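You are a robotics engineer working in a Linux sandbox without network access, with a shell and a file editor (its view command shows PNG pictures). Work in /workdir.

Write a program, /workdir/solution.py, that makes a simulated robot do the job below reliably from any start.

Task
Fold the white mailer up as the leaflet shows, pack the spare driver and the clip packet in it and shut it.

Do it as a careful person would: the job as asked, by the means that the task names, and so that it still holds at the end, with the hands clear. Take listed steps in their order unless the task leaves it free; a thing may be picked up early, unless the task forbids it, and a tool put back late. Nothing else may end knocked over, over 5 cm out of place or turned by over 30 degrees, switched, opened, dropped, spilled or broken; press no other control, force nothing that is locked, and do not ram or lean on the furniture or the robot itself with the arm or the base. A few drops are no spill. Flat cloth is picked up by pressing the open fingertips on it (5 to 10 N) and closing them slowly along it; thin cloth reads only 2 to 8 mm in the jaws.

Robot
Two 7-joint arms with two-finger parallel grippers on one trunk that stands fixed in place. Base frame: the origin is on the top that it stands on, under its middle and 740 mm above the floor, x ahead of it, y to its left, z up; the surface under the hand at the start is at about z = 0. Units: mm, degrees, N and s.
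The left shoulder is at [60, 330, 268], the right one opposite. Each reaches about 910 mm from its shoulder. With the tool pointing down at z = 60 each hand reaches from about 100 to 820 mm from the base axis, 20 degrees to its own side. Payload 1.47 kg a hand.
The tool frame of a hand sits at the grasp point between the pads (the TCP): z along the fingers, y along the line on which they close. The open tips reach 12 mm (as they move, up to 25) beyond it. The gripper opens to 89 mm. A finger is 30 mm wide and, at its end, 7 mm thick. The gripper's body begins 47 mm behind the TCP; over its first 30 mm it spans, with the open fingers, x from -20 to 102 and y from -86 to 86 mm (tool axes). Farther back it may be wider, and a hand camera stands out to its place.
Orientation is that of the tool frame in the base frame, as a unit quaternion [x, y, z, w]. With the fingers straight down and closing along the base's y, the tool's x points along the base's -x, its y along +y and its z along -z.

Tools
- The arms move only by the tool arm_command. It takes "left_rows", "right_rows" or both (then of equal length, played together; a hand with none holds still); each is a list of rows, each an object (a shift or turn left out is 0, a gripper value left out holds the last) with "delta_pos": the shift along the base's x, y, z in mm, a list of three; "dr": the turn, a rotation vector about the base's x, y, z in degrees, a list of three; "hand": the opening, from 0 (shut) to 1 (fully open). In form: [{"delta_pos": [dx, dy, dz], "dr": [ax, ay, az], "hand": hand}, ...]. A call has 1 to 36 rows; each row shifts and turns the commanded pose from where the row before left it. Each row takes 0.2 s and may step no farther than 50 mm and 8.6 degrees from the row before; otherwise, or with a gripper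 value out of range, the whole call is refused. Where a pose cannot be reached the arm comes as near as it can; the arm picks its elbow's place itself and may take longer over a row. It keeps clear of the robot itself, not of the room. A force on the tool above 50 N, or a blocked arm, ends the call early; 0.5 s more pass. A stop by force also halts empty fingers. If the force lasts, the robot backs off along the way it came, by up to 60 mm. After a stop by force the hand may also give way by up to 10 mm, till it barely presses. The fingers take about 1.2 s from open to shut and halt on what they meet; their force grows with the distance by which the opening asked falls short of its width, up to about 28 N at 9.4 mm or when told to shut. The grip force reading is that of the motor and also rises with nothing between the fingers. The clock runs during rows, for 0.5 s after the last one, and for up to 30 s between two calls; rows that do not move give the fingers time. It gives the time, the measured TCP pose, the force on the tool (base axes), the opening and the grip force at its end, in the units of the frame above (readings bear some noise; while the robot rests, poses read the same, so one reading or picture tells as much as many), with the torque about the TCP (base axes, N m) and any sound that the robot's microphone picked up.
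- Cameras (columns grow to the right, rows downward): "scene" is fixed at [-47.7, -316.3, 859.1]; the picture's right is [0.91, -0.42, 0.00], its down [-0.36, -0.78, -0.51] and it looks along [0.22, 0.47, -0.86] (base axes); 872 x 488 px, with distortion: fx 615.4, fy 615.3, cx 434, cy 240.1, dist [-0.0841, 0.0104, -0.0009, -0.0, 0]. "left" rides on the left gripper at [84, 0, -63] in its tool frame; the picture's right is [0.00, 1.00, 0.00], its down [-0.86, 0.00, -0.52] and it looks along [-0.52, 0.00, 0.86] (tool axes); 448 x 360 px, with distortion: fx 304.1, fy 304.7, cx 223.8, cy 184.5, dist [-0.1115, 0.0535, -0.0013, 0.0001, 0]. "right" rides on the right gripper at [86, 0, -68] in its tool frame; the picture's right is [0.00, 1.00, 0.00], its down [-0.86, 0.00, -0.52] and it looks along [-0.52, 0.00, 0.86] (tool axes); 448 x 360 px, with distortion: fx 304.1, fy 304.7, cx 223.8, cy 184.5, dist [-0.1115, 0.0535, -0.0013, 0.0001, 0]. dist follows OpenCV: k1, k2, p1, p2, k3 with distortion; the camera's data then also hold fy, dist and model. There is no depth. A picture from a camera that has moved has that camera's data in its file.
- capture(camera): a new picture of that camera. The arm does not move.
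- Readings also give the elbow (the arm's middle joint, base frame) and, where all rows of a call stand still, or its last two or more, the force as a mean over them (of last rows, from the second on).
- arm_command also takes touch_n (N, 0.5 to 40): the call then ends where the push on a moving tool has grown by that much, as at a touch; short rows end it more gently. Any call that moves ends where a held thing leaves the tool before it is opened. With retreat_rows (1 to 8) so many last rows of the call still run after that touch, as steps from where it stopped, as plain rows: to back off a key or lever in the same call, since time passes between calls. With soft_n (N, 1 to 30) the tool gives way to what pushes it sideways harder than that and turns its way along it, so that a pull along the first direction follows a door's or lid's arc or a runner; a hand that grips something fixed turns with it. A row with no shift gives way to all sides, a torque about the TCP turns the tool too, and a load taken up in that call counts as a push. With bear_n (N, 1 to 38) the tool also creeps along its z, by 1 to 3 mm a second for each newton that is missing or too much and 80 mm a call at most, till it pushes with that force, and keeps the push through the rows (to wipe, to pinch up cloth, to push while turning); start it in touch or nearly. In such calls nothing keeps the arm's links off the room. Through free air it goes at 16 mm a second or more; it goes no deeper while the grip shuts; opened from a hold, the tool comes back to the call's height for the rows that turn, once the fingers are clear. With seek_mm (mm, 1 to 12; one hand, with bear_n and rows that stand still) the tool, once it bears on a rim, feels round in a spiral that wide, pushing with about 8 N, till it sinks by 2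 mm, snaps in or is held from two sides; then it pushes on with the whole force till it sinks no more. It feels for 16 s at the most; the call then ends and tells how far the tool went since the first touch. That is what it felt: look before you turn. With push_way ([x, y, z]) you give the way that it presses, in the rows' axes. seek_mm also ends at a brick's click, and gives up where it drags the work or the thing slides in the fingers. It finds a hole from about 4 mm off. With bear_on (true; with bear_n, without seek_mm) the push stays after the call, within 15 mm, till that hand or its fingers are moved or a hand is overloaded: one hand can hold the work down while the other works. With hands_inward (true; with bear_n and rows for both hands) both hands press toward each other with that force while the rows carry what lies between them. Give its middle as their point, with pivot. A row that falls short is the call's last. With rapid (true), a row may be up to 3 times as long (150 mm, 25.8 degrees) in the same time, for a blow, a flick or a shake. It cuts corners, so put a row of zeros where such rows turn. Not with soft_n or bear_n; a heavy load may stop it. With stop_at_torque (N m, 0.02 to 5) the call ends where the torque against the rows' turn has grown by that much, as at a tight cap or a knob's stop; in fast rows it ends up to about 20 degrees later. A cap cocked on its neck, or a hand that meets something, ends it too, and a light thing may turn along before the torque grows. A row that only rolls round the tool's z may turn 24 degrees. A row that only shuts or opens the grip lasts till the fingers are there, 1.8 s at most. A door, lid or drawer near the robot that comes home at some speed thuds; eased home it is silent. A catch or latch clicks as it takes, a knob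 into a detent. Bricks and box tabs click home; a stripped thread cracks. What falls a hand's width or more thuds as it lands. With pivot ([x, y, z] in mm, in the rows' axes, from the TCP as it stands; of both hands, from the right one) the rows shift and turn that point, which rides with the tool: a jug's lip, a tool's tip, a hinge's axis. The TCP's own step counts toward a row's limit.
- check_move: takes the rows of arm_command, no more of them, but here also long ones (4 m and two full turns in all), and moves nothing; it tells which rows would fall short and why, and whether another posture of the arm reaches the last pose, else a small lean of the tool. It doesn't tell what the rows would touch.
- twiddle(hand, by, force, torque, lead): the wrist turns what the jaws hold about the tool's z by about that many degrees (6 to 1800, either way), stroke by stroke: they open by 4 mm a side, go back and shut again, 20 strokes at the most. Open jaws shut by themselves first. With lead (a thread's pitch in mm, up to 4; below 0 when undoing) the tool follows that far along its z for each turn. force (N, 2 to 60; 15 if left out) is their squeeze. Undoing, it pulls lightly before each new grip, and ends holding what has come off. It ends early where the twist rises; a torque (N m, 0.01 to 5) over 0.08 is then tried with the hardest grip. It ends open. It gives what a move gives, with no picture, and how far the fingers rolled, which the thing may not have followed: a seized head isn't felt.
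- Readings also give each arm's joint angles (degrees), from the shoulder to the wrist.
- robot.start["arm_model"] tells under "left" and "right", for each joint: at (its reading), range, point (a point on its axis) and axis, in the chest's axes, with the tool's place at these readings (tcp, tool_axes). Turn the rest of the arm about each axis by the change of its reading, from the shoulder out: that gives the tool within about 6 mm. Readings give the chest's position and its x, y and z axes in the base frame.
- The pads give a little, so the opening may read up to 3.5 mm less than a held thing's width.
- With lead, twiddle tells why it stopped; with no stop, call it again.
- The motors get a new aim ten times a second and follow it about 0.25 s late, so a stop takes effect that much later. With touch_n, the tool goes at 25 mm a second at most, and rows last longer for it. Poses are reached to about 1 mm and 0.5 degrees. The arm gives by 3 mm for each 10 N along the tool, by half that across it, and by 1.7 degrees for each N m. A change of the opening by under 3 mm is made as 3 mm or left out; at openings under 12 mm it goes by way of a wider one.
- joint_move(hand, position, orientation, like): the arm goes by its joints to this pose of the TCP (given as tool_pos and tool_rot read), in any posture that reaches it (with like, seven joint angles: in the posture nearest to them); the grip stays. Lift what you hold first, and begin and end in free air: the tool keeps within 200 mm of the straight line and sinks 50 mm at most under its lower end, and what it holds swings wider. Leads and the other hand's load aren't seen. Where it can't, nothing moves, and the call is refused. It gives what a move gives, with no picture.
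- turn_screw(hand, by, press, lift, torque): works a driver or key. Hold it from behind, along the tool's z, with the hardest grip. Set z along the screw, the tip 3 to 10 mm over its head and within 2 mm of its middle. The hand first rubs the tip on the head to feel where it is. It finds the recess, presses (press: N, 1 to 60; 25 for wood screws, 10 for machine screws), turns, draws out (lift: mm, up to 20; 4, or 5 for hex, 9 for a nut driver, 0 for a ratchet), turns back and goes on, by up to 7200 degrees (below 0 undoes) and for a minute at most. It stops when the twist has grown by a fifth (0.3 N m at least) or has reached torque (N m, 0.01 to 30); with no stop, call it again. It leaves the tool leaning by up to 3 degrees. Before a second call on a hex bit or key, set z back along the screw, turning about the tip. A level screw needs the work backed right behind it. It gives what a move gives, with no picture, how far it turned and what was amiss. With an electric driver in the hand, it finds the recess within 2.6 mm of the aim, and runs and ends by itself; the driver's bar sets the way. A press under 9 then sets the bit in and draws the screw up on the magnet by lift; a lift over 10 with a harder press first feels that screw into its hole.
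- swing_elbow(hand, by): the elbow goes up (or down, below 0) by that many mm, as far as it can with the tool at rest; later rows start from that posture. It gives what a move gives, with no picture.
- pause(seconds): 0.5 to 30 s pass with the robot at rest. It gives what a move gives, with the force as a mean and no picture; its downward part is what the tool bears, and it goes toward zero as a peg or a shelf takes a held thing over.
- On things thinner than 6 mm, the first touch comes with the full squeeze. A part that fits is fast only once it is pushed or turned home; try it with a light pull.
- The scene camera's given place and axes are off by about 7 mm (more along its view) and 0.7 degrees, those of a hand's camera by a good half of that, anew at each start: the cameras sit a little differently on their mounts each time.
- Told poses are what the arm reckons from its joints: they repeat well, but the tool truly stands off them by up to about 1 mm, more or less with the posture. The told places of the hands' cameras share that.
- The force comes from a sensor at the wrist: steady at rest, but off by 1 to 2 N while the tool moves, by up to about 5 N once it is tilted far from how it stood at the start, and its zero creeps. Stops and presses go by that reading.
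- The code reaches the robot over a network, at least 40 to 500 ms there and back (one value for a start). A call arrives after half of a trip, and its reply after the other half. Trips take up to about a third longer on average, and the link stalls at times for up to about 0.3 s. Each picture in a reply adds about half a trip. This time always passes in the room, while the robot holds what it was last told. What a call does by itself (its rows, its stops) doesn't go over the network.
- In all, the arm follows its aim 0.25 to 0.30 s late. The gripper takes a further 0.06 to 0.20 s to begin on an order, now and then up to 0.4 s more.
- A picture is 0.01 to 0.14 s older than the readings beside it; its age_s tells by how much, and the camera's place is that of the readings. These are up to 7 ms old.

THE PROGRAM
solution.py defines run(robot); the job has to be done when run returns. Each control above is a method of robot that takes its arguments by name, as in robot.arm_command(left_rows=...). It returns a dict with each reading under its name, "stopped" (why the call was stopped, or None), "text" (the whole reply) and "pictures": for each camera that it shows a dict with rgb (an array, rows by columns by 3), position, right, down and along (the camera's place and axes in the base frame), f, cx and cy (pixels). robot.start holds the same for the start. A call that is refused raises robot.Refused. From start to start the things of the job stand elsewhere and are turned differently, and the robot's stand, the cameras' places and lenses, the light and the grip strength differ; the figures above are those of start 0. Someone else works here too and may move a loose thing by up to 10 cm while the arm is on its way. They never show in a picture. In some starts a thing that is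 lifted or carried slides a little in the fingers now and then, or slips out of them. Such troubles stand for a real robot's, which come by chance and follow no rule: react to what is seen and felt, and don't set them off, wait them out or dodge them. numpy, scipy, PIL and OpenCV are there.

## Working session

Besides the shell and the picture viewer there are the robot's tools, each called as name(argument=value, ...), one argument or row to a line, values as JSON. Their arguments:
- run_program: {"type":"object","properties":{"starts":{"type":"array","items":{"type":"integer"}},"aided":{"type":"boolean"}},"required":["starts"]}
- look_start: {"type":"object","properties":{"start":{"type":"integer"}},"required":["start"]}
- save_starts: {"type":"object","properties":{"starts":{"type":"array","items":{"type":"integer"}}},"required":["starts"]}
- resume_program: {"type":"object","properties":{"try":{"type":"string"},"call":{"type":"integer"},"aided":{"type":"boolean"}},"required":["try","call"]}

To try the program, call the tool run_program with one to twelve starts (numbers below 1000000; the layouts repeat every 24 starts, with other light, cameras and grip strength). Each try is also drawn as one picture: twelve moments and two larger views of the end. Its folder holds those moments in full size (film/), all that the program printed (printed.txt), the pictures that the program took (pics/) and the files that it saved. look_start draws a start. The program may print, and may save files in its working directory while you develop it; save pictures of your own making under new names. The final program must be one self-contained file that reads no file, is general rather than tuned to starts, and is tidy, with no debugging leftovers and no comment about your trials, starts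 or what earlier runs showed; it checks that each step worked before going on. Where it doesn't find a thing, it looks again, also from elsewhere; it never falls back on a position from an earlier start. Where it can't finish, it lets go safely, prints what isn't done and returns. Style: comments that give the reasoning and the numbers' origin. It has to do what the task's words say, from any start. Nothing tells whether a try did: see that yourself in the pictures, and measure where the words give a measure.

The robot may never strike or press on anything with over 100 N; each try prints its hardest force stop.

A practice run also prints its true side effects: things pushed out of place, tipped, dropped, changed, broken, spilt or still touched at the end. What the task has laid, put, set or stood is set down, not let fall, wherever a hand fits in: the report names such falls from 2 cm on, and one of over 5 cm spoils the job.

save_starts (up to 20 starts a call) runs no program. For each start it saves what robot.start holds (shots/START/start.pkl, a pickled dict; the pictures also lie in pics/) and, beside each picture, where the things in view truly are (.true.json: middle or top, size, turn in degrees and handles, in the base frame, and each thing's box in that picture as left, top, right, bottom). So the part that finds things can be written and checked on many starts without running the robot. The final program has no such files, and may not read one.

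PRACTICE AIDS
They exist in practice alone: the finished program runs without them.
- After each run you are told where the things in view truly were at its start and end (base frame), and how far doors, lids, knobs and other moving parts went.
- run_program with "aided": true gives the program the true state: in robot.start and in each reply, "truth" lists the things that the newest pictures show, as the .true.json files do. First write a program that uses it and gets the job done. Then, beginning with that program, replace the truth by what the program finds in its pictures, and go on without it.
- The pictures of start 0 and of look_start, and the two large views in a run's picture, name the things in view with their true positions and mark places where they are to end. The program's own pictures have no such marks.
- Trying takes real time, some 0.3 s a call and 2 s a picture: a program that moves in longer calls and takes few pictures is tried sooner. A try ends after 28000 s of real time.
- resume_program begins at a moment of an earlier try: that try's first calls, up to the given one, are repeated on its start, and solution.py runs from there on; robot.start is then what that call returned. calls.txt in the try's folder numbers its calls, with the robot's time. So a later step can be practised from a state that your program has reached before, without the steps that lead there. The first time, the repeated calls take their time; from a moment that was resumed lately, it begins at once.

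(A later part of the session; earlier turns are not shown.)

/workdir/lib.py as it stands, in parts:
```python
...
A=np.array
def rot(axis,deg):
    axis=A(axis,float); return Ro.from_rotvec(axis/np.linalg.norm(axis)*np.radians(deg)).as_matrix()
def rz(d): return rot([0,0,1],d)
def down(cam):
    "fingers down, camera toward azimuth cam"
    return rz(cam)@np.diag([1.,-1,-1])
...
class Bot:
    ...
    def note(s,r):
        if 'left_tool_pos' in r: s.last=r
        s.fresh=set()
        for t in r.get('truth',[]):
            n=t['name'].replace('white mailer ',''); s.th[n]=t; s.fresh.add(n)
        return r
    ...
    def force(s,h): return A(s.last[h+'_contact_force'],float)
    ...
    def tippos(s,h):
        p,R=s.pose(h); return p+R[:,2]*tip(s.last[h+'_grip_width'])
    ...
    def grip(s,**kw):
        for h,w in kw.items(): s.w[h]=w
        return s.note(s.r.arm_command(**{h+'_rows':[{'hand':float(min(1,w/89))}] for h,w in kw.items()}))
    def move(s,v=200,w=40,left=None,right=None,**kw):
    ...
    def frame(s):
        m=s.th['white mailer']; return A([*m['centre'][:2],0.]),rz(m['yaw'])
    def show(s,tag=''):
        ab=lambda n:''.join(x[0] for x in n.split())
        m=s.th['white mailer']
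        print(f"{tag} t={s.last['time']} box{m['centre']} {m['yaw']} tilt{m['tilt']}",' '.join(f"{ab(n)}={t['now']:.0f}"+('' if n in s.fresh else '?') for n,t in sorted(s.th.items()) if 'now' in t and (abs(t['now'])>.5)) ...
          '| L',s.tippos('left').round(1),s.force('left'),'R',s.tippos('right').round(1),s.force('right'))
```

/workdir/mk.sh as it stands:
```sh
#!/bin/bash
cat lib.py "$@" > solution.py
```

View /workdir/pics/m.png

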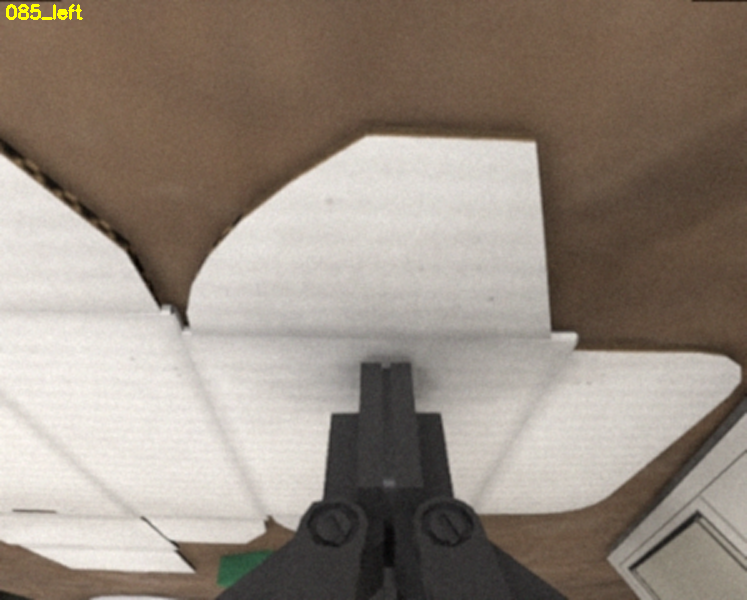

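```bash
cd /workdir; python3 - <<'E'
s=open('lib.py').read()
i=s.index("    def show(")
s=s[:i]+'''    def show(s,tag=''):
        ab=lambda n:''.join(x[0] for x in n.split())
        m=s.th['white mailer']; c,M=getattr(s,'F',None) or s.frame()
        f=lambda v:'('+' '.join(f'{x:.1f}' for x in v)+')'
        print(f"{tag} box({m['centre'][0]:.0f} {m['centre'][1]:.0f} {m['yaw']:.0f} t{m['tilt']})",' '.join(f"{ab(n)}={t['now']:.0f}"+('' if n in s.fresh else '?') for n,t in sorted(s.th.items()) if 'now' in t and (abs(t['now'])>.5)),
          *[f"{h[0].upper()}{f(M.T@(s.tippos(h)-c))}f{f(M.T@s.force(h))}" for h in getattr(s,'hands',('left','right'))])
'''
open('lib.py','w').write(s)
E
cat > e1.py <<'E'
def run(robot):
    b=Bot(robot)
    c,M=b.F=b.frame(); P=lambda *q:c+M@A(q,float)
    b.grip(left=0,right=0)
    RL=rot([1,0,0],-20)@down(90)
    b.move(left=[(P(-50,160,100),RL),(P(-50,160,15),RL)],right=[([300,-150,200],down(0)),(P(150,167,60),down(-92))])
    b.move(left=[(P(-50,160,4),RL)],right=[(P(150,167,1),None)],v=60); b.show('hold')
    b.hands=['right']
    x=143
    while x>135:
        b.move(right=[(P(x,167,1),None)],v=30); b.show('touch')
        if (M.T@b.force('right'))[0]>2: break
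        x-=.7
    L=x-15-72
    def mean():
        r=b.note(robot.pause(seconds=1)); return M.T@b.force('right')
    for a in [3,6,10,20,30]:
        b.move(right=[(P(72+15+L*np.cos(np.radians(a)),167,1+L*np.sin(np.radians(a))),None)],v=20); f=mean(); b.show(f'a={a}')
    if b.th['right lid wing']['now']<10: return
    for x in [35,25,15,5,1.5,10,20,30,40]:
        b.move(right=[(P(72+15+x,167,15),None)],v=30); f=mean(); b.show(f'x={x}')
    for x in [1.5,-20,-30,0,20,40]:
        b.move(right=[(P(72+15+x,167,30),None)],v=30); f=mean(); b.show(f'x={x}')
    b.note(robot.pause(seconds=10)); b.show('wait')
E
./mk.sh e1.py
```

```text
(no output)
```

resume_program(
  try="006_start0",
  call=27,
  aided=true,
)

```text
start 0: the program ran to its end; ended at 156 s after 51 calls; force stops 0; side effects: spares box lid is still touched; picture: runs/008_start0/film.png
truly, at the start (base frame, mm): white mailer middle [70.0, 152.0, 2.0], turned -85.0 degrees; spare driver middle [203.0, 370.0, 11.0], turned -82.0 degrees; white mailer inside top [74.0, 152.0, 3.0], turned -85.0 degrees; clip packet middle [217.0, -117.0, 9.0], turned -59.0 degrees; leaflet middle [486.0, 128.0, 133.0], turned -81.0 degrees; white mailer tuck flap middle [304.0, 173.0, 2.0], turned to -0.0 degrees (shut 90.0, open 0.0); white mailer right lid wing middle [237.0, 72.0, 2.0], turned to 0.0 degrees (shut 90.0, open 0.0); white mailer lid middle [229.0, 167.0, 2.0], turned to -0.0 degrees (shut 90.0, open 0.0); white mailer right back ear middle [158.0, 58.0, 2.0], turned to 0.0 degrees (shut 90.0, open 0.0)
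truly, at the end (base frame, mm): white mailer middle [120.0, 113.0, 2.0], turned -91.0 degrees; spare driver middle [203.0, 370.0, 11.0], turned -82.0 degrees; white mailer inside top [124.0, 113.0, 3.0], turned -91.0 degrees; clip packet middle [217.0, -117.0, 9.0], turned -59.0 degrees; white mailer lid middle [280.0, 110.0, 1.0], turned to 0.1 degrees (shut 90.0, open 0.0); white mailer tuck flap middle [355.0, 108.0, 2.0], turned to 0.8 degrees (shut 90.0, open 0.0); white mailer left lid wing middle [281.0, 205.0, 2.0], turned to 0.6 degrees (shut 90.0, open 0.0); white mailer right lid wing middle [277.0, 15.0, 6.0], turned to 11.9 degrees (shut 90.0, open 0.0); white mailer back wall middle [201.0, 111.0, 2.0], turned to -0.2 degrees (shut 90.0, open 0.0); white mailer right back ear middle [197.0, 10.0, 2.0], turned to 0.7 degrees (shut 90.0, open 0.0); white mailer left back ear middle [201.0, 213.0, 2.0], turned to 0.5 degrees (shut 90.0, open 0.0); white mailer right inner wall middle [116.0, -71.0, 2.0], turned to 0.0 degrees (shut 90.0, open 0.0); white mailer right wall top middle [117.0, -37.0, 2.0], turned to 0.0 degrees (shut 90.0, open 0.0); white mailer right outer wall middle [118.0, -2.0, 2.0], turned to 0.1 degrees (shut 90.0, open 0.0); white mailer left outer wall middle [123.0, 228.0, 2.0], turned to 0.0 degrees (shut 90.0, open 0.0); leaflet middle [487.0, 128.0, 133.0], turned -81.0 degrees
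truly, parts that move: white mailer tuck flap turns from 90 (shut) to 0 (open) degrees: -0 at the start, -0 to 0.8 on the way, 0.8 at the end; white mailer right lid wing turns from 90 (shut) to 0 (open) degrees: 0 at the start, 0 to 28.1 on the way, 11.9 at the end; white mailer lid turns from 90 (shut) to 0 (open) degrees: -0 at the start, -0 to 0.1 on the way, 0.1 at the end; white mailer right back ear turns from 90 (shut) to 0 (open) degrees: 0 at the start, 0 to 0.8 on the way, 0.7 at the end; white mailer left lid wing turns from 90 (shut) to 0 (open) degrees: 0.3 at the start, 0.3 to 0.6 on the way, 0.6 at the end; white mailer left back ear turns from 90 (shut) to 0 (open) degrees: 0.4 at the start, 0.4 to 0.5 on the way, 0.5 at the end; white mailer back wall turns from 90 (shut) to 0 (open) degrees: 0 at the start, -0.2 to 0 on the way, -0.2 at the end; white mailer right inner wall turns from 90 (shut) to 0 (open) degrees: 0 at the start, 0 to 0 on the way, 0 at the end
hold box(119 74 -92 t0)  L(-50.2 160.4 7.4)f(-1.8 -3.6 13.2) R(149.8 167.2 0.2)f(0.1 0.1 -0.1)
touch box(120 74 -92 t0)  R(142.9 167.6 0.2)f(0.1 0.0 0.0)
touch box(120 74 -92 t0)  R(143.0 167.8 0.3)f(0.1 0.1 0.0)
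touch box(120 74 -92 t0)  R(141.5 167.1 0.1)f(-0.0 0.2 0.0)
touch box(120 74 -92 t0)  R(140.7 167.5 0.4)f(0.1 0.0 -0.1)
touch box(120 74 -92 t0)  R(140.8 167.5 0.3)f(0.1 -0.1 -0.1)
touch box(120 74 -92 t0)  R(139.9 166.9 0.3)f(1.8 0.7 -0.2)
touch box(120 74 -92 t0)  R(139.9 166.9 0.2)f(3.3 -0.4 0.8)
a=3 box(120 74 -92 t0) rlw=3 R(139.7 167.0 3.1)f(2.6 -0.2 -0.5)
a=6 box(120 74 -92 t0) rlw=6 R(139.6 167.2 5.7)f(2.5 -0.2 -0.6)
a=10 box(120 74 -92 t0) rlw=9 R(139.3 167.2 8.8)f(2.8 -0.1 -0.6)
a=20 box(120 74 -92 t0) rlw=19 R(137.2 167.1 17.7)f(4.3 0.5 -0.2)
a=30 box(120 74 -92 t0) rlw=28 R(133.6 166.9 25.7)f(6.1 -0.2 1.4)
x=35 box(121 85 -92 t0) rlw=13 R(128.7 166.8 12.6)f(14.1 0.8 2.8)
   ! off right [-0.4 -7.1 -2.3]
x=25 box(121 93 -92 t0) rlw=12 R(119.4 166.8 12.6)f(15.0 0.6 3.1)
x=15 box(120 103 -92 t0) llw=1 rlw=12 tf=1 R(108.4 166.8 12.4)f(12.7 -0.1 2.7)
   ! off right [-0.2 -8.2 -3. ]
x=5 box(120 111 -91 t0) llw=1 rbe=1 rlw=12 tf=1 R(100.5 166.9 12.0)f(14.8 0.6 2.6)
   ! off right [-0.1 -7.4 -2.6]
x=1.5 box(120 114 -91 t0) llw=1 rbe=1 rlw=12 tf=1 R(96.0 167.0 12.6)f(14.6 0.3 2.8)
x=10 box(120 114 -91 t0) llw=1 rbe=1 rlw=14 tf=1 R(96.9 166.8 14.1)f(0.8 0.4 -0.2)
x=20 box(120 114 -91 t0) llw=1 rbe=1 rlw=12 tf=1 R(106.5 166.9 14.3)f(-0.1 -0.0 0.0)
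x=30 box(120 113 -91 t0) llw=1 rbe=1 rlw=12 tf=1 R(116.2 167.2 14.5)f(-0.1 0.1 -0.1)
x=40 box(120 113 -91 t0) llw=1 rbe=1 rlw=12 tf=1 R(126.7 166.6 14.6)f(-0.1 -0.0 0.1)
x=1.5 box(120 113 -91 t0) llw=1 rbe=1 rlw=12 tf=1 R(88.3 166.7 29.0)f(-0.0 0.1 -0.2)
x=-20 box(120 113 -91 t0) llw=1 rbe=1 rlw=12 tf=1 R(66.9 166.8 29.0)f(-0.0 0.2 0.2)
x=-30 box(120 113 -91 t0) llw=1 rbe=1 rlw=12 tf=1 R(56.4 167.1 29.2)f(0.0 0.0 0.0)
x=0 box(120 113 -91 t0) llw=1 rbe=1 rlw=12 tf=1 R(86.4 167.2 28.8)f(-0.0 0.1 -0.1)
x=20 box(120 113 -91 t0) llw=1 rbe=1 rlw=12 tf=1 R(106.1 167.0 29.0)f(-0.0 0.1 0.0)
x=40 box(120 113 -91 t0) llw=1 rbe=1 rlw=12 tf=1 R(126.5 166.6 29.0)f(-0.1 0.1 0.0)
wait box(120 113 -91 t0) llw=1 rbe=1 rlw=12 tf=1 R(126.5 166.6 29.0)f(-0.0 0.1 -0.1)
```

```bash
cd /workdir; sed -n 28,40p runs/008_start0/calls.txt | tr '\n' ';'
cat > e1.py <<'E'
def run(robot):
    b=Bot(robot); b.w={'left':0,'right':0}
    c,M=b.F=A([119,74,0.]),rz(-92); P=lambda *q:c+M@A(q,float)
    b.hands=['right']; R=down(-92)
    L=52
    arc=lambda a:(P(72+15+L*np.cos(np.radians(a))+1.5*np.sin(np.radians(a)),167,1+(L-2)*np.sin(np.radians(a))),R)
    b.move(right=[arc(a) for a in range(0,61,5)],v=30); b.show('60')
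    def go(x,z,tag=''):
        b.move(right=[(P(72+15+x,167,z),R)],v=50); b.note(robot.pause(seconds=1)); b.show(f'{tag} x={x}')
    go(50,44); go(50,25); go(1.5,25); go(30,25);go(1.5,25); go(30,25); go(-8,25); go(20,25); go(-15,25); go(10,25); go(-25,25);  go(10,25); 
    b.note(robot.pause(seconds=20)); b.show('wait')
    go(-25,25); b.note(robot.pause(seconds=20)); b.show('wait'); go(10,25)
    go(-25,25);go(-35,12);go(-25,25);go(10,25)
    b.note(robot.pause(seconds=30)); b.show('wait')
E
./mk.sh e1.py
```

```text
28 56.6 s arm_command;29 62.9 s arm_command;30 65.1 s arm_command;31 66.6 s arm_command;32 67.9 s arm_command;33 69.2 s arm_command;34 70.3 s arm_command;35 71.6 s arm_command;36 72.9 s arm_command;37 74.1 s arm_command;38 75.4 s arm_command;39 77.4 s pause;40 78.7 s arm_command;
```

resume_program(
  try="008_start0",
  call=37,
  aided=true,
)

```text
start 0: the program ran to its end; ended at 218 s after 40 calls; force stops 0; side effects: spares box lid is still touched; picture: runs/009_start0/film.png
truly, at the start (base frame, mm): white mailer middle [70.0, 152.0, 2.0], turned -85.0 degrees; spare driver middle [203.0, 370.0, 11.0], turned -82.0 degrees; white mailer inside top [74.0, 152.0, 3.0], turned -85.0 degrees; clip packet middle [217.0, -117.0, 9.0], turned -59.0 degrees; leaflet middle [486.0, 128.0, 133.0], turned -81.0 degrees; white mailer tuck flap middle [304.0, 173.0, 2.0], turned to -0.0 degrees (shut 90.0, open 0.0); white mailer right lid wing middle [237.0, 72.0, 2.0], turned to 0.0 degrees (shut 90.0, open 0.0); white mailer lid middle [229.0, 167.0, 2.0], turned to -0.0 degrees (shut 90.0, open 0.0); white mailer right back ear middle [158.0, 58.0, 2.0], turned to 0.0 degrees (shut 90.0, open 0.0)
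truly, at the end (base frame, mm): white mailer middle [120.0, 97.0, 2.0], turned -91.0 degrees; spare driver middle [203.0, 370.0, 11.0], turned -82.0 degrees; white mailer inside top [124.0, 97.0, 3.0], turned -91.0 degrees; clip packet middle [217.0, -117.0, 9.0], turned -59.0 degrees; white mailer lid middle [279.0, 93.0, 2.0], turned to 0.1 degrees (shut 90.0, open 0.0); white mailer right lid wing middle [276.0, 0.0, 11.0], turned to 23.3 degrees (shut 90.0, open 0.0); white mailer left lid wing middle [281.0, 188.0, 2.0], turned to 0.6 degrees (shut 90.0, open 0.0); white mailer tuck flap middle [354.0, 91.0, 2.0], turned to 0.5 degrees (shut 90.0, open 0.0); white mailer back wall middle [200.0, 95.0, 2.0], turned to -0.1 degrees (shut 90.0, open 0.0); white mailer right back ear middle [196.0, -6.0, 2.0], turned to 0.3 degrees (shut 90.0, open 0.0); white mailer left back ear middle [201.0, 196.0, 2.0], turned to 0.5 degrees (shut 90.0, open 0.0); white mailer right outer wall middle [117.0, -18.0, 2.0], turned to -0.0 degrees (shut 90.0, open 0.0); white mailer right wall top middle [116.0, -53.0, 2.0], turned to 0.0 degrees (shut 90.0, open 0.0); white mailer left outer wall middle [122.0, 212.0, 2.0], turned to 0.0 degrees (shut 90.0, open 0.0); white mailer right inner wall middle [115.0, -87.0, 2.0], turned to 0.0 degrees (shut 90.0, open 0.0); white mailer left wall top middle [123.0, 247.0, 2.0], turned to 0.0 degrees (shut 90.0, open 0.0)
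truly, parts that move: white mailer tuck flap turns from 90 (shut) to 0 (open) degrees: -0 at the start, -0 to 0.6 on the way, 0.5 at the end; white mailer right lid wing turns from 90 (shut) to 0 (open) degrees: 0 at the start, 0 to 59.3 on the way, 23.3 at the end; white mailer lid turns from 90 (shut) to 0 (open) degrees: -0 at the start, -0 to 0.1 on the way, 0.1 at the end; white mailer right back ear turns from 90 (shut) to 0 (open) degrees: 0 at the start, 0 to 0.4 on the way, 0.3 at the end; white mailer left lid wing turns from 90 (shut) to 0 (open) degrees: 0.3 at the start, 0.3 to 0.6 on the way, 0.6 at the end; white mailer left back ear turns from 90 (shut) to 0 (open) degrees: 0.4 at the start, 0.4 to 0.6 on the way, 0.5 at the end; white mailer back wall turns from 90 (shut) to 0 (open) degrees: 0 at the start, -0.1 to 0 on the way, -0.1 at the end; white mailer right inner wall turns from 90 (shut) to 0 (open) degrees: 0 at the start, 0 to 0 on the way, 0 at the end
60 box(120 75 -92 t0) rlw=59 R(113.8 167.0 46.7)f(7.0 -2.0 8.1)
 x=50 box(120 75 -92 t0) rlw=27 R(135.4 167.1 44.1)f(0.0 0.0 0.0)
 x=50 box(120 75 -92 t0) rlw=27 R(135.9 167.2 25.6)f(0.1 0.1 -0.1)
 x=1.5 box(119 97 -91 t0) lbe=1 llw=1 rlw=23 tf=1 R(87.2 167.1 25.0)f(0.1 0.1 -0.1)
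 x=30 box(119 97 -91 t0) lbe=1 llw=1 rlw=23 tf=1 R(115.7 167.3 25.1)f(0.0 0.0 0.0)
 x=1.5 box(119 97 -91 t0) lbe=1 llw=1 rlw=23 tf=1 R(86.3 166.7 25.4)f(0.2 -0.1 0.0)
 x=30 box(119 97 -91 t0) lbe=1 llw=1 rlw=23 tf=1 R(115.8 166.9 25.1)f(-0.1 -0.0 0.1)
 x=-8 box(119 97 -91 t0) lbe=1 llw=1 rlw=23 tf=1 R(77.5 166.3 25.1)f(0.2 0.1 0.0)
 x=20 box(119 97 -91 t0) lbe=1 llw=1 rlw=23 tf=1 R(105.0 167.0 25.4)f(0.0 0.0 0.1)
 x=-15 box(119 97 -91 t0) lbe=1 llw=1 rlw=23 tf=1 R(71.1 166.9 24.7)f(0.1 0.0 0.1)
 x=10 box(119 97 -91 t0) lbe=1 llw=1 rlw=23 tf=1 R(95.5 166.6 25.8)f(-0.1 -0.0 0.0)
 x=-25 box(120 97 -91 t0) lbe=1 llw=1 rlw=23 tf=1 R(61.2 166.7 25.4)f(-0.0 0.2 0.2)
 x=10 box(120 97 -91 t0) lbe=1 llw=1 rlw=23 tf=1 R(95.2 167.0 24.9)f(-0.2 0.1 0.1)
wait box(120 97 -91 t0) lbe=1 llw=1 rlw=23 tf=1 R(95.2 167.0 24.9)f(-0.2 0.1 0.0)
 x=-25 box(120 97 -91 t0) lbe=1 llw=1 rlw=23 tf=1 R(60.6 166.8 25.4)f(-0.1 -0.1 0.0)
wait box(120 97 -91 t0) lbe=1 llw=1 rlw=23 R(60.6 166.8 25.3)f(-0.0 0.2 0.0)
 x=10 box(120 97 -91 t0) lbe=1 llw=1 rlw=23 R(95.5 166.9 25.3)f(-0.0 0.3 -0.1)
 x=-25 box(120 97 -91 t0) lbe=1 llw=1 rlw=23 R(61.0 166.7 25.5)f(0.1 0.3 0.0)
 x=-35 box(120 97 -91 t0) lbe=1 llw=1 rlw=23 R(50.9 167.1 11.7)f(0.1 0.3 0.0)
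 x=-25 box(120 97 -91 t0) lbe=1 llw=1 rlw=23 R(60.4 166.8 25.5)f(-0.1 0.1 -0.1)
 x=10 box(120 97 -91 t0) lbe=1 llw=1 rlw=23 R(95.1 166.8 25.8)f(-0.0 0.2 0.0)
wait box(120 97 -91 t0) llw=1 rlw=23 R(95.1 166.8 25.8)f(0.1 0.2 0.1)
```

```bash
cd /workdir; cat > e1.py <<'E'
def run(robot):
    b=Bot(robot); b.w={'left':0,'right':0}
    c,M=b.F=A([119,74,0.]),rz(-92); P=lambda *q:c+M@A(q,float)
    b.hands=['right']; R=down(-92)
    L=52.3
    arc=lambda a:(P(72+15+L*np.cos(np.radians(a))+1.5*np.sin(np.radians(a)),167,1+(L-4)*np.sin(np.radians(a))),R)
    b.move(right=[arc(a) for a in range(0,36,5)],v=30); b.show('35')
    def go(x,z,tag=''):
        b.move(right=[(P(72+15+x,167,z),R)],v=50); b.show(f'{tag} x={x}')
    go(38,29);go(30,29);go(15,29);go(50,29);go(50,20);go(1.5,20); go(15,20);go(30,20);go(50,20);go(1.5,20); go(50,20); go(-8,20); go(50,20); go(-15,20); go(40,20); go(-25,20);  go(40,20); 
    b.note(robot.pause(seconds=20)); b.show('wait')
    go(-25,20); b.note(robot.pause(seconds=20)); b.show('wait'); go(40,20)
    go(-25,20);go(-35,12);go(-25,20);go(40,20)
    b.note(robot.pause(seconds=30)); b.show('wait')
E
./mk.sh e1.py
```

```text
(no output)
```

resume_program(
  try="008_start0",
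  call=37,
  aided=true,
)

```text
start 0: the program ran to its end; ended at 195 s after 27 calls; force stops 0; side effects: spares box lid is still touched; picture: runs/010_start0/film.png
truly, at the start (base frame, mm): white mailer middle [70.0, 152.0, 2.0], turned -85.0 degrees; spare driver middle [203.0, 370.0, 11.0], turned -82.0 degrees; white mailer inside top [74.0, 152.0, 3.0], turned -85.0 degrees; clip packet middle [217.0, -117.0, 9.0], turned -59.0 degrees; leaflet middle [486.0, 128.0, 133.0], turned -81.0 degrees; white mailer tuck flap middle [304.0, 173.0, 2.0], turned to -0.0 degrees (shut 90.0, open 0.0); white mailer right lid wing middle [237.0, 72.0, 2.0], turned to 0.0 degrees (shut 90.0, open 0.0); white mailer lid middle [229.0, 167.0, 2.0], turned to -0.0 degrees (shut 90.0, open 0.0); white mailer right back ear middle [158.0, 58.0, 2.0], turned to 0.0 degrees (shut 90.0, open 0.0)
truly, at the end (base frame, mm): white mailer middle [121.0, 79.0, 2.0], turned -92.0 degrees; spare driver middle [203.0, 370.0, 11.0], turned -82.0 degrees; white mailer inside top [125.0, 78.0, 3.0], turned -92.0 degrees; clip packet middle [217.0, -117.0, 9.0], turned -59.0 degrees; white mailer left lid wing middle [283.0, 169.0, 2.0], turned to 0.3 degrees (shut 90.0, open 0.0); white mailer right lid wing middle [277.0, -21.0, 6.0], turned to 11.8 degrees (shut 90.0, open 0.0); white mailer lid middle [280.0, 74.0, 2.0], turned to 0.0 degrees (shut 90.0, open 0.0); white mailer tuck flap middle [355.0, 71.0, 2.0], turned to 0.1 degrees (shut 90.0, open 0.0); white mailer left back ear middle [203.0, 177.0, 2.0], turned to 0.4 degrees (shut 90.0, open 0.0); white mailer back wall middle [202.0, 76.0, 2.0], turned to -0.0 degrees (shut 90.0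, open 0.0); white mailer right back ear middle [197.0, -25.0, 2.0], turned to 0.3 degrees (shut 90.0, open 0.0); white mailer right outer wall middle [117.0, -36.0, 2.0], turned to -0.0 degrees (shut 90.0, open 0.0); white mailer right wall top middle [116.0, -71.0, 2.0], turned to 0.0 degrees (shut 90.0, open 0.0); white mailer left outer wall middle [124.0, 194.0, 2.0], turned to 0.0 degrees (shut 90.0, open 0.0); white mailer right inner wall middle [115.0, -105.0, 2.0], turned to 0.0 degrees (shut 90.0, open 0.0); white mailer left wall top middle [126.0, 228.0, 2.0], turned to 0.0 degrees (shut 90.0, open 0.0)
truly, parts that move: white mailer tuck flap turns from 90 (shut) to 0 (open) degrees: -0 at the start, -0 to 0.1 on the way, 0.1 at the end; white mailer right lid wing turns from 90 (shut) to 0 (open) degrees: 0 at the start, 0 to 32.9 on the way, 11.8 at the end; white mailer lid turns from 90 (shut) to 0 (open) degrees: -0 at the start, -0 to -0 on the way, 0 at the end; white mailer right back ear turns from 90 (shut) to 0 (open) degrees: 0 at the start, 0 to 0.3 on the way, 0.3 at the end; white mailer left lid wing turns from 90 (shut) to 0 (open) degrees: 0.3 at the start, 0.3 to 0.3 on the way, 0.3 at the end; white mailer left back ear turns from 90 (shut) to 0 (open) degrees: 0.4 at the start, 0.4 to 0.4 on the way, 0.4 at the end; white mailer back wall turns from 90 (shut) to 0 (open) degrees: -0 at the start, -0.1 to -0 on the way, -0 at the end; white mailer right wall top turns from 90 (shut) to 0 (open) degrees: 0 at the start, 0 to 0 on the way, 0 at the end
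35 box(120 75 -92 t0) rlw=31 R(132.1 167.0 28.1)f(7.4 0.2 2.3)
 x=38 box(120 77 -92 t0) rlw=33 R(129.2 167.4 29.7)f(13.8 0.5 6.9)
 x=30 box(121 79 -92 t0) rlw=12 R(115.4 167.4 29.4)f(0.1 0.3 0.1)
 x=15 box(121 79 -92 t0) rlw=12 R(100.5 167.0 29.1)f(0.2 0.0 0.0)
 x=50 box(121 79 -92 t0) rlw=12 R(135.7 167.6 28.9)f(-0.1 0.2 0.0)
 x=50 box(121 79 -92 t0) rlw=12 R(135.2 167.9 20.0)f(0.1 0.0 0.0)
 x=1.5 box(121 79 -92 t0) rlw=12 R(87.1 167.1 20.5)f(0.1 0.0 0.1)
 x=15 box(121 79 -92 t0) rlw=12 R(100.3 167.6 20.5)f(-0.0 0.1 0.0)
 x=30 box(121 79 -92 t0) rlw=12 R(115.9 167.4 19.8)f(-0.1 -0.0 0.2)
 x=50 box(121 79 -92 t0) rlw=12 R(135.7 166.9 20.2)f(0.1 0.1 0.1)
 x=1.5 box(121 79 -92 t0) rlw=12 R(86.9 167.1 19.6)f(0.1 0.1 -0.1)
 x=50 box(121 79 -92 t0) rlw=12 R(135.5 167.2 20.3)f(0.1 0.0 -0.2)
 x=-8 box(121 79 -92 t0) rlw=12 R(77.3 167.2 20.1)f(-0.0 0.1 0.0)
 x=50 box(121 79 -92 t0) rlw=12 R(135.4 167.2 19.7)f(-0.0 0.1 -0.1)
 x=-15 box(121 79 -92 t0) rlw=12 R(69.7 167.2 20.0)f(-0.1 0.1 0.1)
 x=40 box(121 79 -92 t0) rlw=12 R(125.3 167.1 20.2)f(-0.2 -0.1 -0.1)
 x=-25 box(121 79 -92 t0) rlw=12 R(60.4 167.2 20.2)f(0.0 -0.1 0.0)
 x=40 box(121 79 -92 t0) rlw=12 R(125.9 167.6 19.9)f(-0.2 -0.1 0.0)
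wait box(121 79 -92 t0) rlw=12 R(125.7 167.4 20.0)f(-0.1 -0.0 0.0)
 x=-25 box(121 79 -92 t0) rlw=12 R(59.8 166.5 20.2)f(-0.0 0.2 -0.1)
wait box(121 79 -92 t0) rlw=12 R(60.2 166.6 20.0)f(0.0 0.0 0.0)
 x=40 box(121 79 -92 t0) rlw=12 R(125.7 167.2 19.7)f(0.1 0.2 0.2)
 x=-25 box(121 79 -92 t0) rlw=12 R(60.6 166.9 19.9)f(0.1 0.2 -0.2)
 x=-35 box(121 79 -92 t0) rlw=12 R(49.7 167.8 11.9)f(-0.1 0.2 0.1)
 x=-25 box(121 79 -92 t0) rlw=12 R(60.9 166.5 20.1)f(0.1 0.2 -0.1)
 x=40 box(121 79 -92 t0) rlw=12 R(125.5 167.3 20.1)f(-0.0 0.1 0.0)
wait box(121 79 -92 t0) rlw=12 R(125.0 167.2 20.2)f(-0.2 0.2 0.1)
```

```bash
cd /workdir; cat > e1.py <<'E'
def run(robot):
    b=Bot(robot); b.w={'left':0,'right':0}
    c,M=b.F=A([120,75,0.]),rz(-92); P=lambda *q:c+M@A(q,float)
    b.hands=['right']; R=M@rot([0,1,0],30)@down(90)
    b.move(right=[(P(140,175,50),M@down(90)),(P(135,172,9),R)]); b.show()
    def go(x,z,lean=0,tag=''):
        b.move(right=[(P(72+x,170,z),M@rot([0,1,0],lean)@down(90))],v=50); b.show(f'{tag} x={x}')
    go(42,9,30);go(35,9,30);go(25,15,30)
    if b.th['right lid wing']['now']<35: return
    go(14,25,20);go(45,25,20);go(7.5,25,10);go(14,25,10);go(20,25,15);go(45,25,20);go(7.5,25,10);go(45,25,20)
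    go(-2,25);go(40,25,10);go(-15,25);go(30,25);go(-15,25);go(-25,18);go(-15,25);go(0,25);go(30,25)
    b.note(robot.pause(seconds=20)); b.show('wait')
    b.move(right=[(P(72-15,170,25),None),(P(72-25,170,18),None)],v=50); b.show(); b.note(robot.pause(seconds=20)); b.show('wait'); go(-15,25);go(30,25)
    go(-15,25);go(-30,14);go(-35,7);go(-30,14);go(-15,28);go(30,28)
    b.note(robot.pause(seconds=30)); b.show('wait')
E
./mk.sh e1.py
```

```text
(no output)
```

resume_program(
  try="009_start0",
  call=40,
  aided=true,
)

```text
start 0: the program ran to its end; ended at 209 s after 33 calls; force stops 0; side effects: spares box lid is still touched; picture: runs/011_start0/film.png
truly, at the start (base frame, mm): white mailer middle [70.0, 152.0, 2.0], turned -85.0 degrees; spare driver middle [203.0, 370.0, 11.0], turned -82.0 degrees; white mailer inside top [74.0, 152.0, 3.0], turned -85.0 degrees; clip packet middle [217.0, -117.0, 9.0], turned -59.0 degrees; leaflet middle [486.0, 128.0, 133.0], turned -81.0 degrees; white mailer tuck flap middle [304.0, 173.0, 2.0], turned to -0.0 degrees (shut 90.0, open 0.0); white mailer right lid wing middle [237.0, 72.0, 2.0], turned to 0.0 degrees (shut 90.0, open 0.0); white mailer lid middle [229.0, 167.0, 2.0], turned to -0.0 degrees (shut 90.0, open 0.0); white mailer right back ear middle [158.0, 58.0, 2.0], turned to 0.0 degrees (shut 90.0, open 0.0)
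truly, at the end (base frame, mm): white mailer middle [121.0, 74.0, 2.0], turned -92.0 degrees; spare driver middle [203.0, 370.0, 11.0], turned -82.0 degrees; white mailer inside top [125.0, 74.0, 3.0], turned -92.0 degrees; clip packet middle [217.0, -117.0, 9.0], turned -59.0 degrees; white mailer right lid wing middle [277.0, 0.0, 24.0], turned to 97.2 degrees (shut 90.0, open 0.0); white mailer left lid wing middle [283.0, 164.0, 2.0], turned to 1.0 degrees (shut 90.0, open 0.0); white mailer lid middle [280.0, 69.0, 2.0], turned to 0.1 degrees (shut 90.0, open 0.0); white mailer left back ear middle [203.0, 173.0, 2.0], turned to 1.0 degrees (shut 90.0, open 0.0); white mailer tuck flap middle [355.0, 67.0, 2.0], turned to 0.1 degrees (shut 90.0, open 0.0); white mailer back wall middle [201.0, 72.0, 2.0], turned to -0.1 degrees (shut 90.0, open 0.0); white mailer right back ear middle [196.0, -30.0, 2.0], turned to 0.2 degrees (shut 90.0, open 0.0); white mailer left outer wall middle [124.0, 189.0, 2.0], turned to 0.6 degrees (shut 90.0, open 0.0); white mailer right outer wall middle [117.0, -41.0, 2.0], turned to -0.1 degrees (shut 90.0, open 0.0); white mailer right wall top middle [116.0, -76.0, 2.0], turned to 0.0 degrees (shut 90.0, open 0.0); white mailer left wall top middle [125.0, 224.0, 2.0], turned to 0.0 degrees (shut 90.0, open 0.0); white mailer right inner wall middle [115.0, -109.0, 2.0], turned to 0.0 degrees (shut 90.0, open 0.0)
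truly, parts that move: white mailer tuck flap turns from 90 (shut) to 0 (open) degrees: -0 at the start, -0 to 0.1 on the way, 0.1 at the end; white mailer right lid wing turns from 90 (shut) to 0 (open) degrees: 0 at the start, 0 to 172 on the way, 97.2 at the end; white mailer lid turns from 90 (shut) to 0 (open) degrees: -0 at the start, -0 to 0.1 on the way, 0.1 at the end; white mailer right back ear turns from 90 (shut) to 0 (open) degrees: 0 at the start, 0 to 0.3 on the way, 0.2 at the end; white mailer left lid wing turns from 90 (shut) to 0 (open) degrees: 0.3 at the start, 0.3 to 1 on the way, 1 at the end; white mailer left back ear turns from 90 (shut) to 0 (open) degrees: 0.4 at the start, 0.4 to 1.1 on the way, 1 at the end; white mailer back wall turns from 90 (shut) to 0 (open) degrees: -0 at the start, -0.1 to -0 on the way, -0.1 at the end; white mailer right wall top turns from 90 (shut) to 0 (open) degrees: 0 at the start, 0 to 0 on the way, 0 at the end
-92 t0) rlw=60 R(96.9 169.8 15.3)f(1.5 0.2 0.4)
 x=14 box(120 74 -92 t1) lbe=1 llw=1 low=1 rlw=82 R(86.3 169.6 24.9)f(1.9 -0.2 -0.8)
 x=45 box(120 74 -92 t0) lbe=1 llw=1 low=1 rlw=49 R(116.6 169.9 25.2)f(0.1 0.3 0.1)
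 x=7.5 box(120 74 -92 t0) lbe=1 llw=1 low=1 rlw=99 R(79.4 170.1 25.2)f(1.7 -0.4 0.1)
 x=14 box(120 74 -92 t0) lbe=1 llw=1 low=1 rlw=89 R(85.3 169.4 25.3)f(0.9 -0.5 0.1)
 x=20 box(120 74 -92 t0) lbe=1 llw=1 low=1 rlw=77 R(91.9 169.9 25.6)f(0.7 0.5 0.3)
 x=45 box(120 74 -92 t0) lbe=1 llw=1 low=1 rlw=50 R(116.6 169.4 24.9)f(-0.2 0.1 0.5)
 x=7.5 box(120 74 -92 t0) lbe=1 llw=1 low=1 rlw=99 R(79.7 170.2 24.7)f(1.4 -0.1 -0.1)
 x=45 box(120 74 -92 t0) lbe=1 llw=1 low=1 rlw=52 R(117.1 170.1 25.3)f(-0.1 0.2 0.1)
 x=-2 box(120 74 -92 t0) lbe=1 llw=1 low=1 rlw=117 R(70.4 170.2 25.3)f(1.9 0.3 -0.2)
 x=40 box(120 74 -92 t0) lbe=1 llw=1 low=1 rlw=59 R(111.7 170.0 24.9)f(0.0 0.0 0.2)
 x=-15 box(120 74 -92 t0) lbe=1 llw=1 low=1 rlw=134 R(56.0 169.6 25.5)f(1.1 0.2 0.4)
 x=30 box(120 74 -92 t0) lbe=1 llw=1 low=1 rlw=74 R(101.7 169.5 24.7)f(0.2 0.1 -0.2)
 x=-15 box(120 74 -92 t0) lbe=1 llw=1 low=1 rlw=134 R(56.6 169.6 25.4)f(1.2 -0.4 0.5)
 x=-25 box(120 74 -92 t0) lbe=1 llw=1 low=1 rlw=152 R(46.4 169.7 19.1)f(1.0 0.0 1.0)
 x=-15 box(120 74 -92 t0) lbe=1 llw=1 low=1 rlw=134 R(56.3 169.5 25.3)f(-0.0 0.3 0.4)
 x=0 box(120 74 -92 t0) lbe=1 llw=1 low=1 rlw=115 R(71.5 169.1 25.7)f(0.8 -0.2 0.4)
 x=30 box(120 74 -92 t0) lbe=1 llw=1 low=1 rlw=80 R(101.4 169.7 25.6)f(0.0 0.0 -0.4)
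wait box(120 74 -92 t0) lbe=1 llw=1 low=1 rlw=80 R(101.5 169.6 25.5)f(-0.1 0.2 -0.1)
 box(120 74 -92 t0) lbe=1 llw=1 low=1 rlw=153 R(46.5 169.9 18.4)f(0.6 0.6 1.1)
wait box(121 74 -92 t0) lbe=1 llw=1 low=1 rlw=153 R(46.6 169.9 18.7)f(0.8 0.1 0.7)
 x=-15 box(121 74 -92 t0) lbe=1 llw=1 low=1 rlw=134 R(56.5 169.6 25.2)f(0.3 0.6 0.5)
 x=30 box(121 74 -92 t0) lbe=1 llw=1 low=1 rlw=91 R(101.6 169.2 25.0)f(0.1 0.2 -0.1)
 x=-15 box(121 74 -92 t0) lbe=1 llw=1 low=1 rlw=134 R(56.3 169.9 25.1)f(0.9 0.4 0.0)
 x=-30 box(121 74 -92 t0) lbe=1 llw=1 low=1 rlw=162 R(41.5 169.2 14.4)f(0.7 0.1 0.9)
 x=-35 box(121 74 -92 t0) lbe=1 llw=1 low=1 rlw=172 R(37.1 170.2 7.9)f(2.5 -0.7 3.4)
 x=-30 box(121 74 -92 t0) lbe=1 llw=1 low=1 rlw=162 R(41.5 169.1 14.0)f(0.1 0.6 0.7)
 x=-15 box(121 74 -92 t0) lbe=1 llw=1 low=1 rlw=131 R(57.1 169.5 28.0)f(0.3 0.3 0.1)
 x=30 box(121 74 -92 t0) lbe=1 llw=1 low=1 rlw=97 R(101.3 170.0 28.3)f(0.2 0.2 -0.1)
wait box(121 74 -92 t0) lbe=1 llw=1 low=1 rlw=97 R(101.4 170.0 28.3)f(0.3 0.2 0.0)
```

```bash
cd /workdir; cat > e1.py <<'E'
def run(robot):
    b=Bot(robot); b.w={'left':0,'right':0}
    c,M=b.F=A([120,74,0.]),rz(-92); P=lambda *q:c+M@A(q,float)
    b.hands=['right']; R=M@rot([0,1,0],30)@down(90)
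    b.move(right=[(P(140,175,50),M@down(90)),(P(135,172,9),R)])
    W=lambda x,z,lean=0:(P(72+x,170,z),M@rot([0,1,0],lean)@down(90))
    now=lambda:b.th['right lid wing']['now']
    b.move(right=[W(42,9,30),W(25,15,30)],v=50)
    for way,ts in [([W(10,25,10)],[0,5,15,30,30]),([W(10,25,10),W(-15,25)],[0,5,15,30]),([W(10,25,10),W(-15,25),W(-30,14),W(-35,7)],[0,5,15,30])]:
        for t in ts:
            b.move(right=way,v=80)
            if t: b.note(robot.pause(seconds=t))
            a=now(); b.move(right=way[::-1]+[W(52,12,30)],v=80); print(f'{a} {t}s -> {now()};',end=' ')
    print()
    b.move(right=[W(52,70),W(-35,70),W(-35,35)]); print(now())
    for x in [-10,-5,0,5,10,20,30]:
        b.move(right=[W(x,30)],v=50); a=now(); b.move(right=[W(-30,30)],v=50); print(f'back {a} -> {now()};',end=' ')
    print()
    b.move(right=[W(-30,100)],left=[(P(-50,160,100),None)]); b.move(left=[([300,350,250],down(90))])
    for w,R,z in [(0,M@down(90),0),(0,M@down(90)@rot([0,1,0],15),3.5),(0,M@down(90)@rot([1,0,0],15),1),(40,M@down(90)@rot([0,1,0],15),3.5),(40,M@down(90),0),(40,M@down(90)@rot([1,0,0],15),6)]:
        c,M=b.F=b.frame(); b.grip(right=w)
        b.move(right=[(P(0,60,100),R),(P(0,60,15),R)]); b.move(right=[(P(0,60,z),R)],v=30)
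        b.move(right=[(P(-30,60,z),R)],v=30); b.show(f'w={w} moved {(M.T@(b.frame()[0]-c)).round(0)}')
        b.move(right=[(P(0,60,z),R)],v=100);  print(f'   back {(M.T@(b.frame()[0]-c)).round(0)}'); b.move(right=[(P(0,60,40),R)])
E
./mk.sh e1.py
```

```text
(no output)
```

resume_program(
  try="009_start0",
  call=40,
  aided=true,
)

```text
start 0: the program ran to its end; ended at 430 s after 91 calls; force stops 0; side effects: none; picture: runs/012_start0/film.png
truly, at the start (base frame, mm): white mailer middle [70.0, 152.0, 2.0], turned -85.0 degrees; spare driver middle [203.0, 370.0, 11.0], turned -82.0 degrees; white mailer inside top [74.0, 152.0, 3.0], turned -85.0 degrees; clip packet middle [217.0, -117.0, 9.0], turned -59.0 degrees; leaflet middle [486.0, 128.0, 133.0], turned -81.0 degrees; white mailer tuck flap middle [304.0, 173.0, 2.0], turned to -0.0 degrees (shut 90.0, open 0.0); white mailer right lid wing middle [237.0, 72.0, 2.0], turned to 0.0 degrees (shut 90.0, open 0.0); white mailer lid middle [229.0, 167.0, 2.0], turned to -0.0 degrees (shut 90.0, open 0.0); white mailer right back ear middle [158.0, 58.0, 2.0], turned to 0.0 degrees (shut 90.0, open 0.0)
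truly, at the end (base frame, mm): white mailer middle [123.0, 111.0, 2.0], turned -93.0 degrees; spare driver middle [203.0, 370.0, 11.0], turned -82.0 degrees; white mailer inside top [127.0, 111.0, 3.0], turned -93.0 degrees; clip packet middle [217.0, -117.0, 9.0], turned -59.0 degrees; white mailer back wall middle [203.0, 107.0, 2.0], turned to 0.0 degrees (shut 90.0, open 0.0); white mailer right back ear middle [197.0, 6.0, 2.0], turned to 0.4 degrees (shut 90.0, open 0.0); white mailer lid middle [282.0, 104.0, 2.0], turned to 0.0 degrees (shut 90.0, open 0.0); white mailer right lid wing middle [278.0, 23.0, 23.0], turned to 68.1 degrees (shut 90.0, open 0.0); white mailer left back ear middle [206.0, 209.0, 2.0], turned to 1.0 degrees (shut 90.0, open 0.0); white mailer right outer wall middle [117.0, -4.0, 2.0], turned to 0.1 degrees (shut 90.0, open 0.0); white mailer front wall middle [43.0, 115.0, 2.0], turned to 0.1 degrees (shut 90.0, open 0.0); white mailer left outer wall middle [128.0, 226.0, 2.0], turned to 0.0 degrees (shut 90.0, open 0.0); white mailer left lid wing middle [286.0, 199.0, 2.0], turned to 1.0 degrees (shut 90.0, open 0.0); white mailer right wall top middle [116.0, -39.0, 2.0], turned to 0.0 degrees (shut 90.0, open 0.0); white mailer right front ear middle [39.0, 13.0, 2.0], turned to 0.0 degrees (shut 90.0, open 0.0); white mailer tuck flap middle [357.0, 100.0, 2.0], turned to 0.1 degrees (shut 90.0, open 0.0)
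truly, parts that move: white mailer tuck flap turns from 90 (shut) to 0 (open) degrees: -0 at the start, -0 to 0.1 on the way, 0.1 at the end; white mailer right lid wing turns from 90 (shut) to 0 (open) degrees: 0 at the start, 0 to 172 on the way, 68.1 at the end; white mailer lid turns from 90 (shut) to 0 (open) degrees: -0 at the start, -0 to 0.1 on the way, 0 at the end; white mailer right back ear turns from 90 (shut) to 0 (open) degrees: 0 at the start, 0 to 0.4 on the way, 0.4 at the end; white mailer left lid wing turns from 90 (shut) to 0 (open) degrees: 0.3 at the start, 0.3 to 1.2 on the way, 1 at the end; white mailer left back ear turns from 90 (shut) to 0 (open) degrees: 0.4 at the start, 0.4 to 1.3 on the way, 1 at the end; white mailer back wall turns from 90 (shut) to 0 (open) degrees: -0 at the start, -0.1 to -0 on the way, 0 at the end; white mailer right wall top turns from 90 (shut) to 0 (open) degrees: 0 at the start, 0 to 0 on the way, 0 at the end
91.2 0s -> 46.1; 92.7 5s -> 53.3; 91.5 15s -> 53.3; 91.9 30s -> 53.3; 93.0 30s -> 54.1; 132.5 0s -> 68.8; 132.5 5s -> 77.9; 132.5 15s -> 78.7; 131.9 30s -> 78.7; 172.0 0s -> 90.8; 172.0 5s -> 102.5; 172.0 15s -> 103.7; 172.0 30s -> 103.7; 
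103.7
back 80.7 -> 83.8; back 73.4 -> 83.8; back 66.4 -> 83.8; back 60.9 -> 83.8; back 54.8 -> 82.7; back 45.6 -> 77.2; back 36.4 -> 67.3; 
w=0 moved [-14.   1.   0.] box(121 88 -92 t0) lbe=1 lfe=1 llw=1 rlw=67 R(-30.0 59.6 3.0)f(1.8 0.1 6.2)
   back [-7.  1.  0.]
w=0 moved [-18.   1.   0.] box(123 98 -92 t0) lbe=1 lfe=1 llw=1 rlw=68 R(-30.7 59.1 6.5)f(3.1 0.3 7.9)
   back [-4.  1.  0.]
w=0 moved [-22.   0.   0.] box(123 105 -92 t0) lbe=1 lfe=1 llw=1 rlw=68 R(-29.8 59.5 3.7)f(3.9 0.0 8.8)
   back [-8.  2.  0.]
w=40 moved [-16.  -1.   0.] box(124 107 -92 t0) lbe=1 lfe=1 llw=1 rlw=68 R(-29.8 59.6 6.6)f(4.0 -0.3 8.6)
   back [-7. -0.  0.]
w=40 moved [-10.  -0.   0.] box(124 108 -92 t0) lbe=1 lfe=1 llw=1 rlw=68 R(-30.4 59.9 3.0)f(3.5 -0.3 8.4)
   back [-5. -0.  0.]
w=40 moved [-14.  -1.   0.] box(123 117 -92 t0) lbe=1 lfe=1 llw=1 rlw=68 R(-29.0 60.3 9.1)f(3.9 0.1 9.0)
   back [-8. -1.  0.]
```

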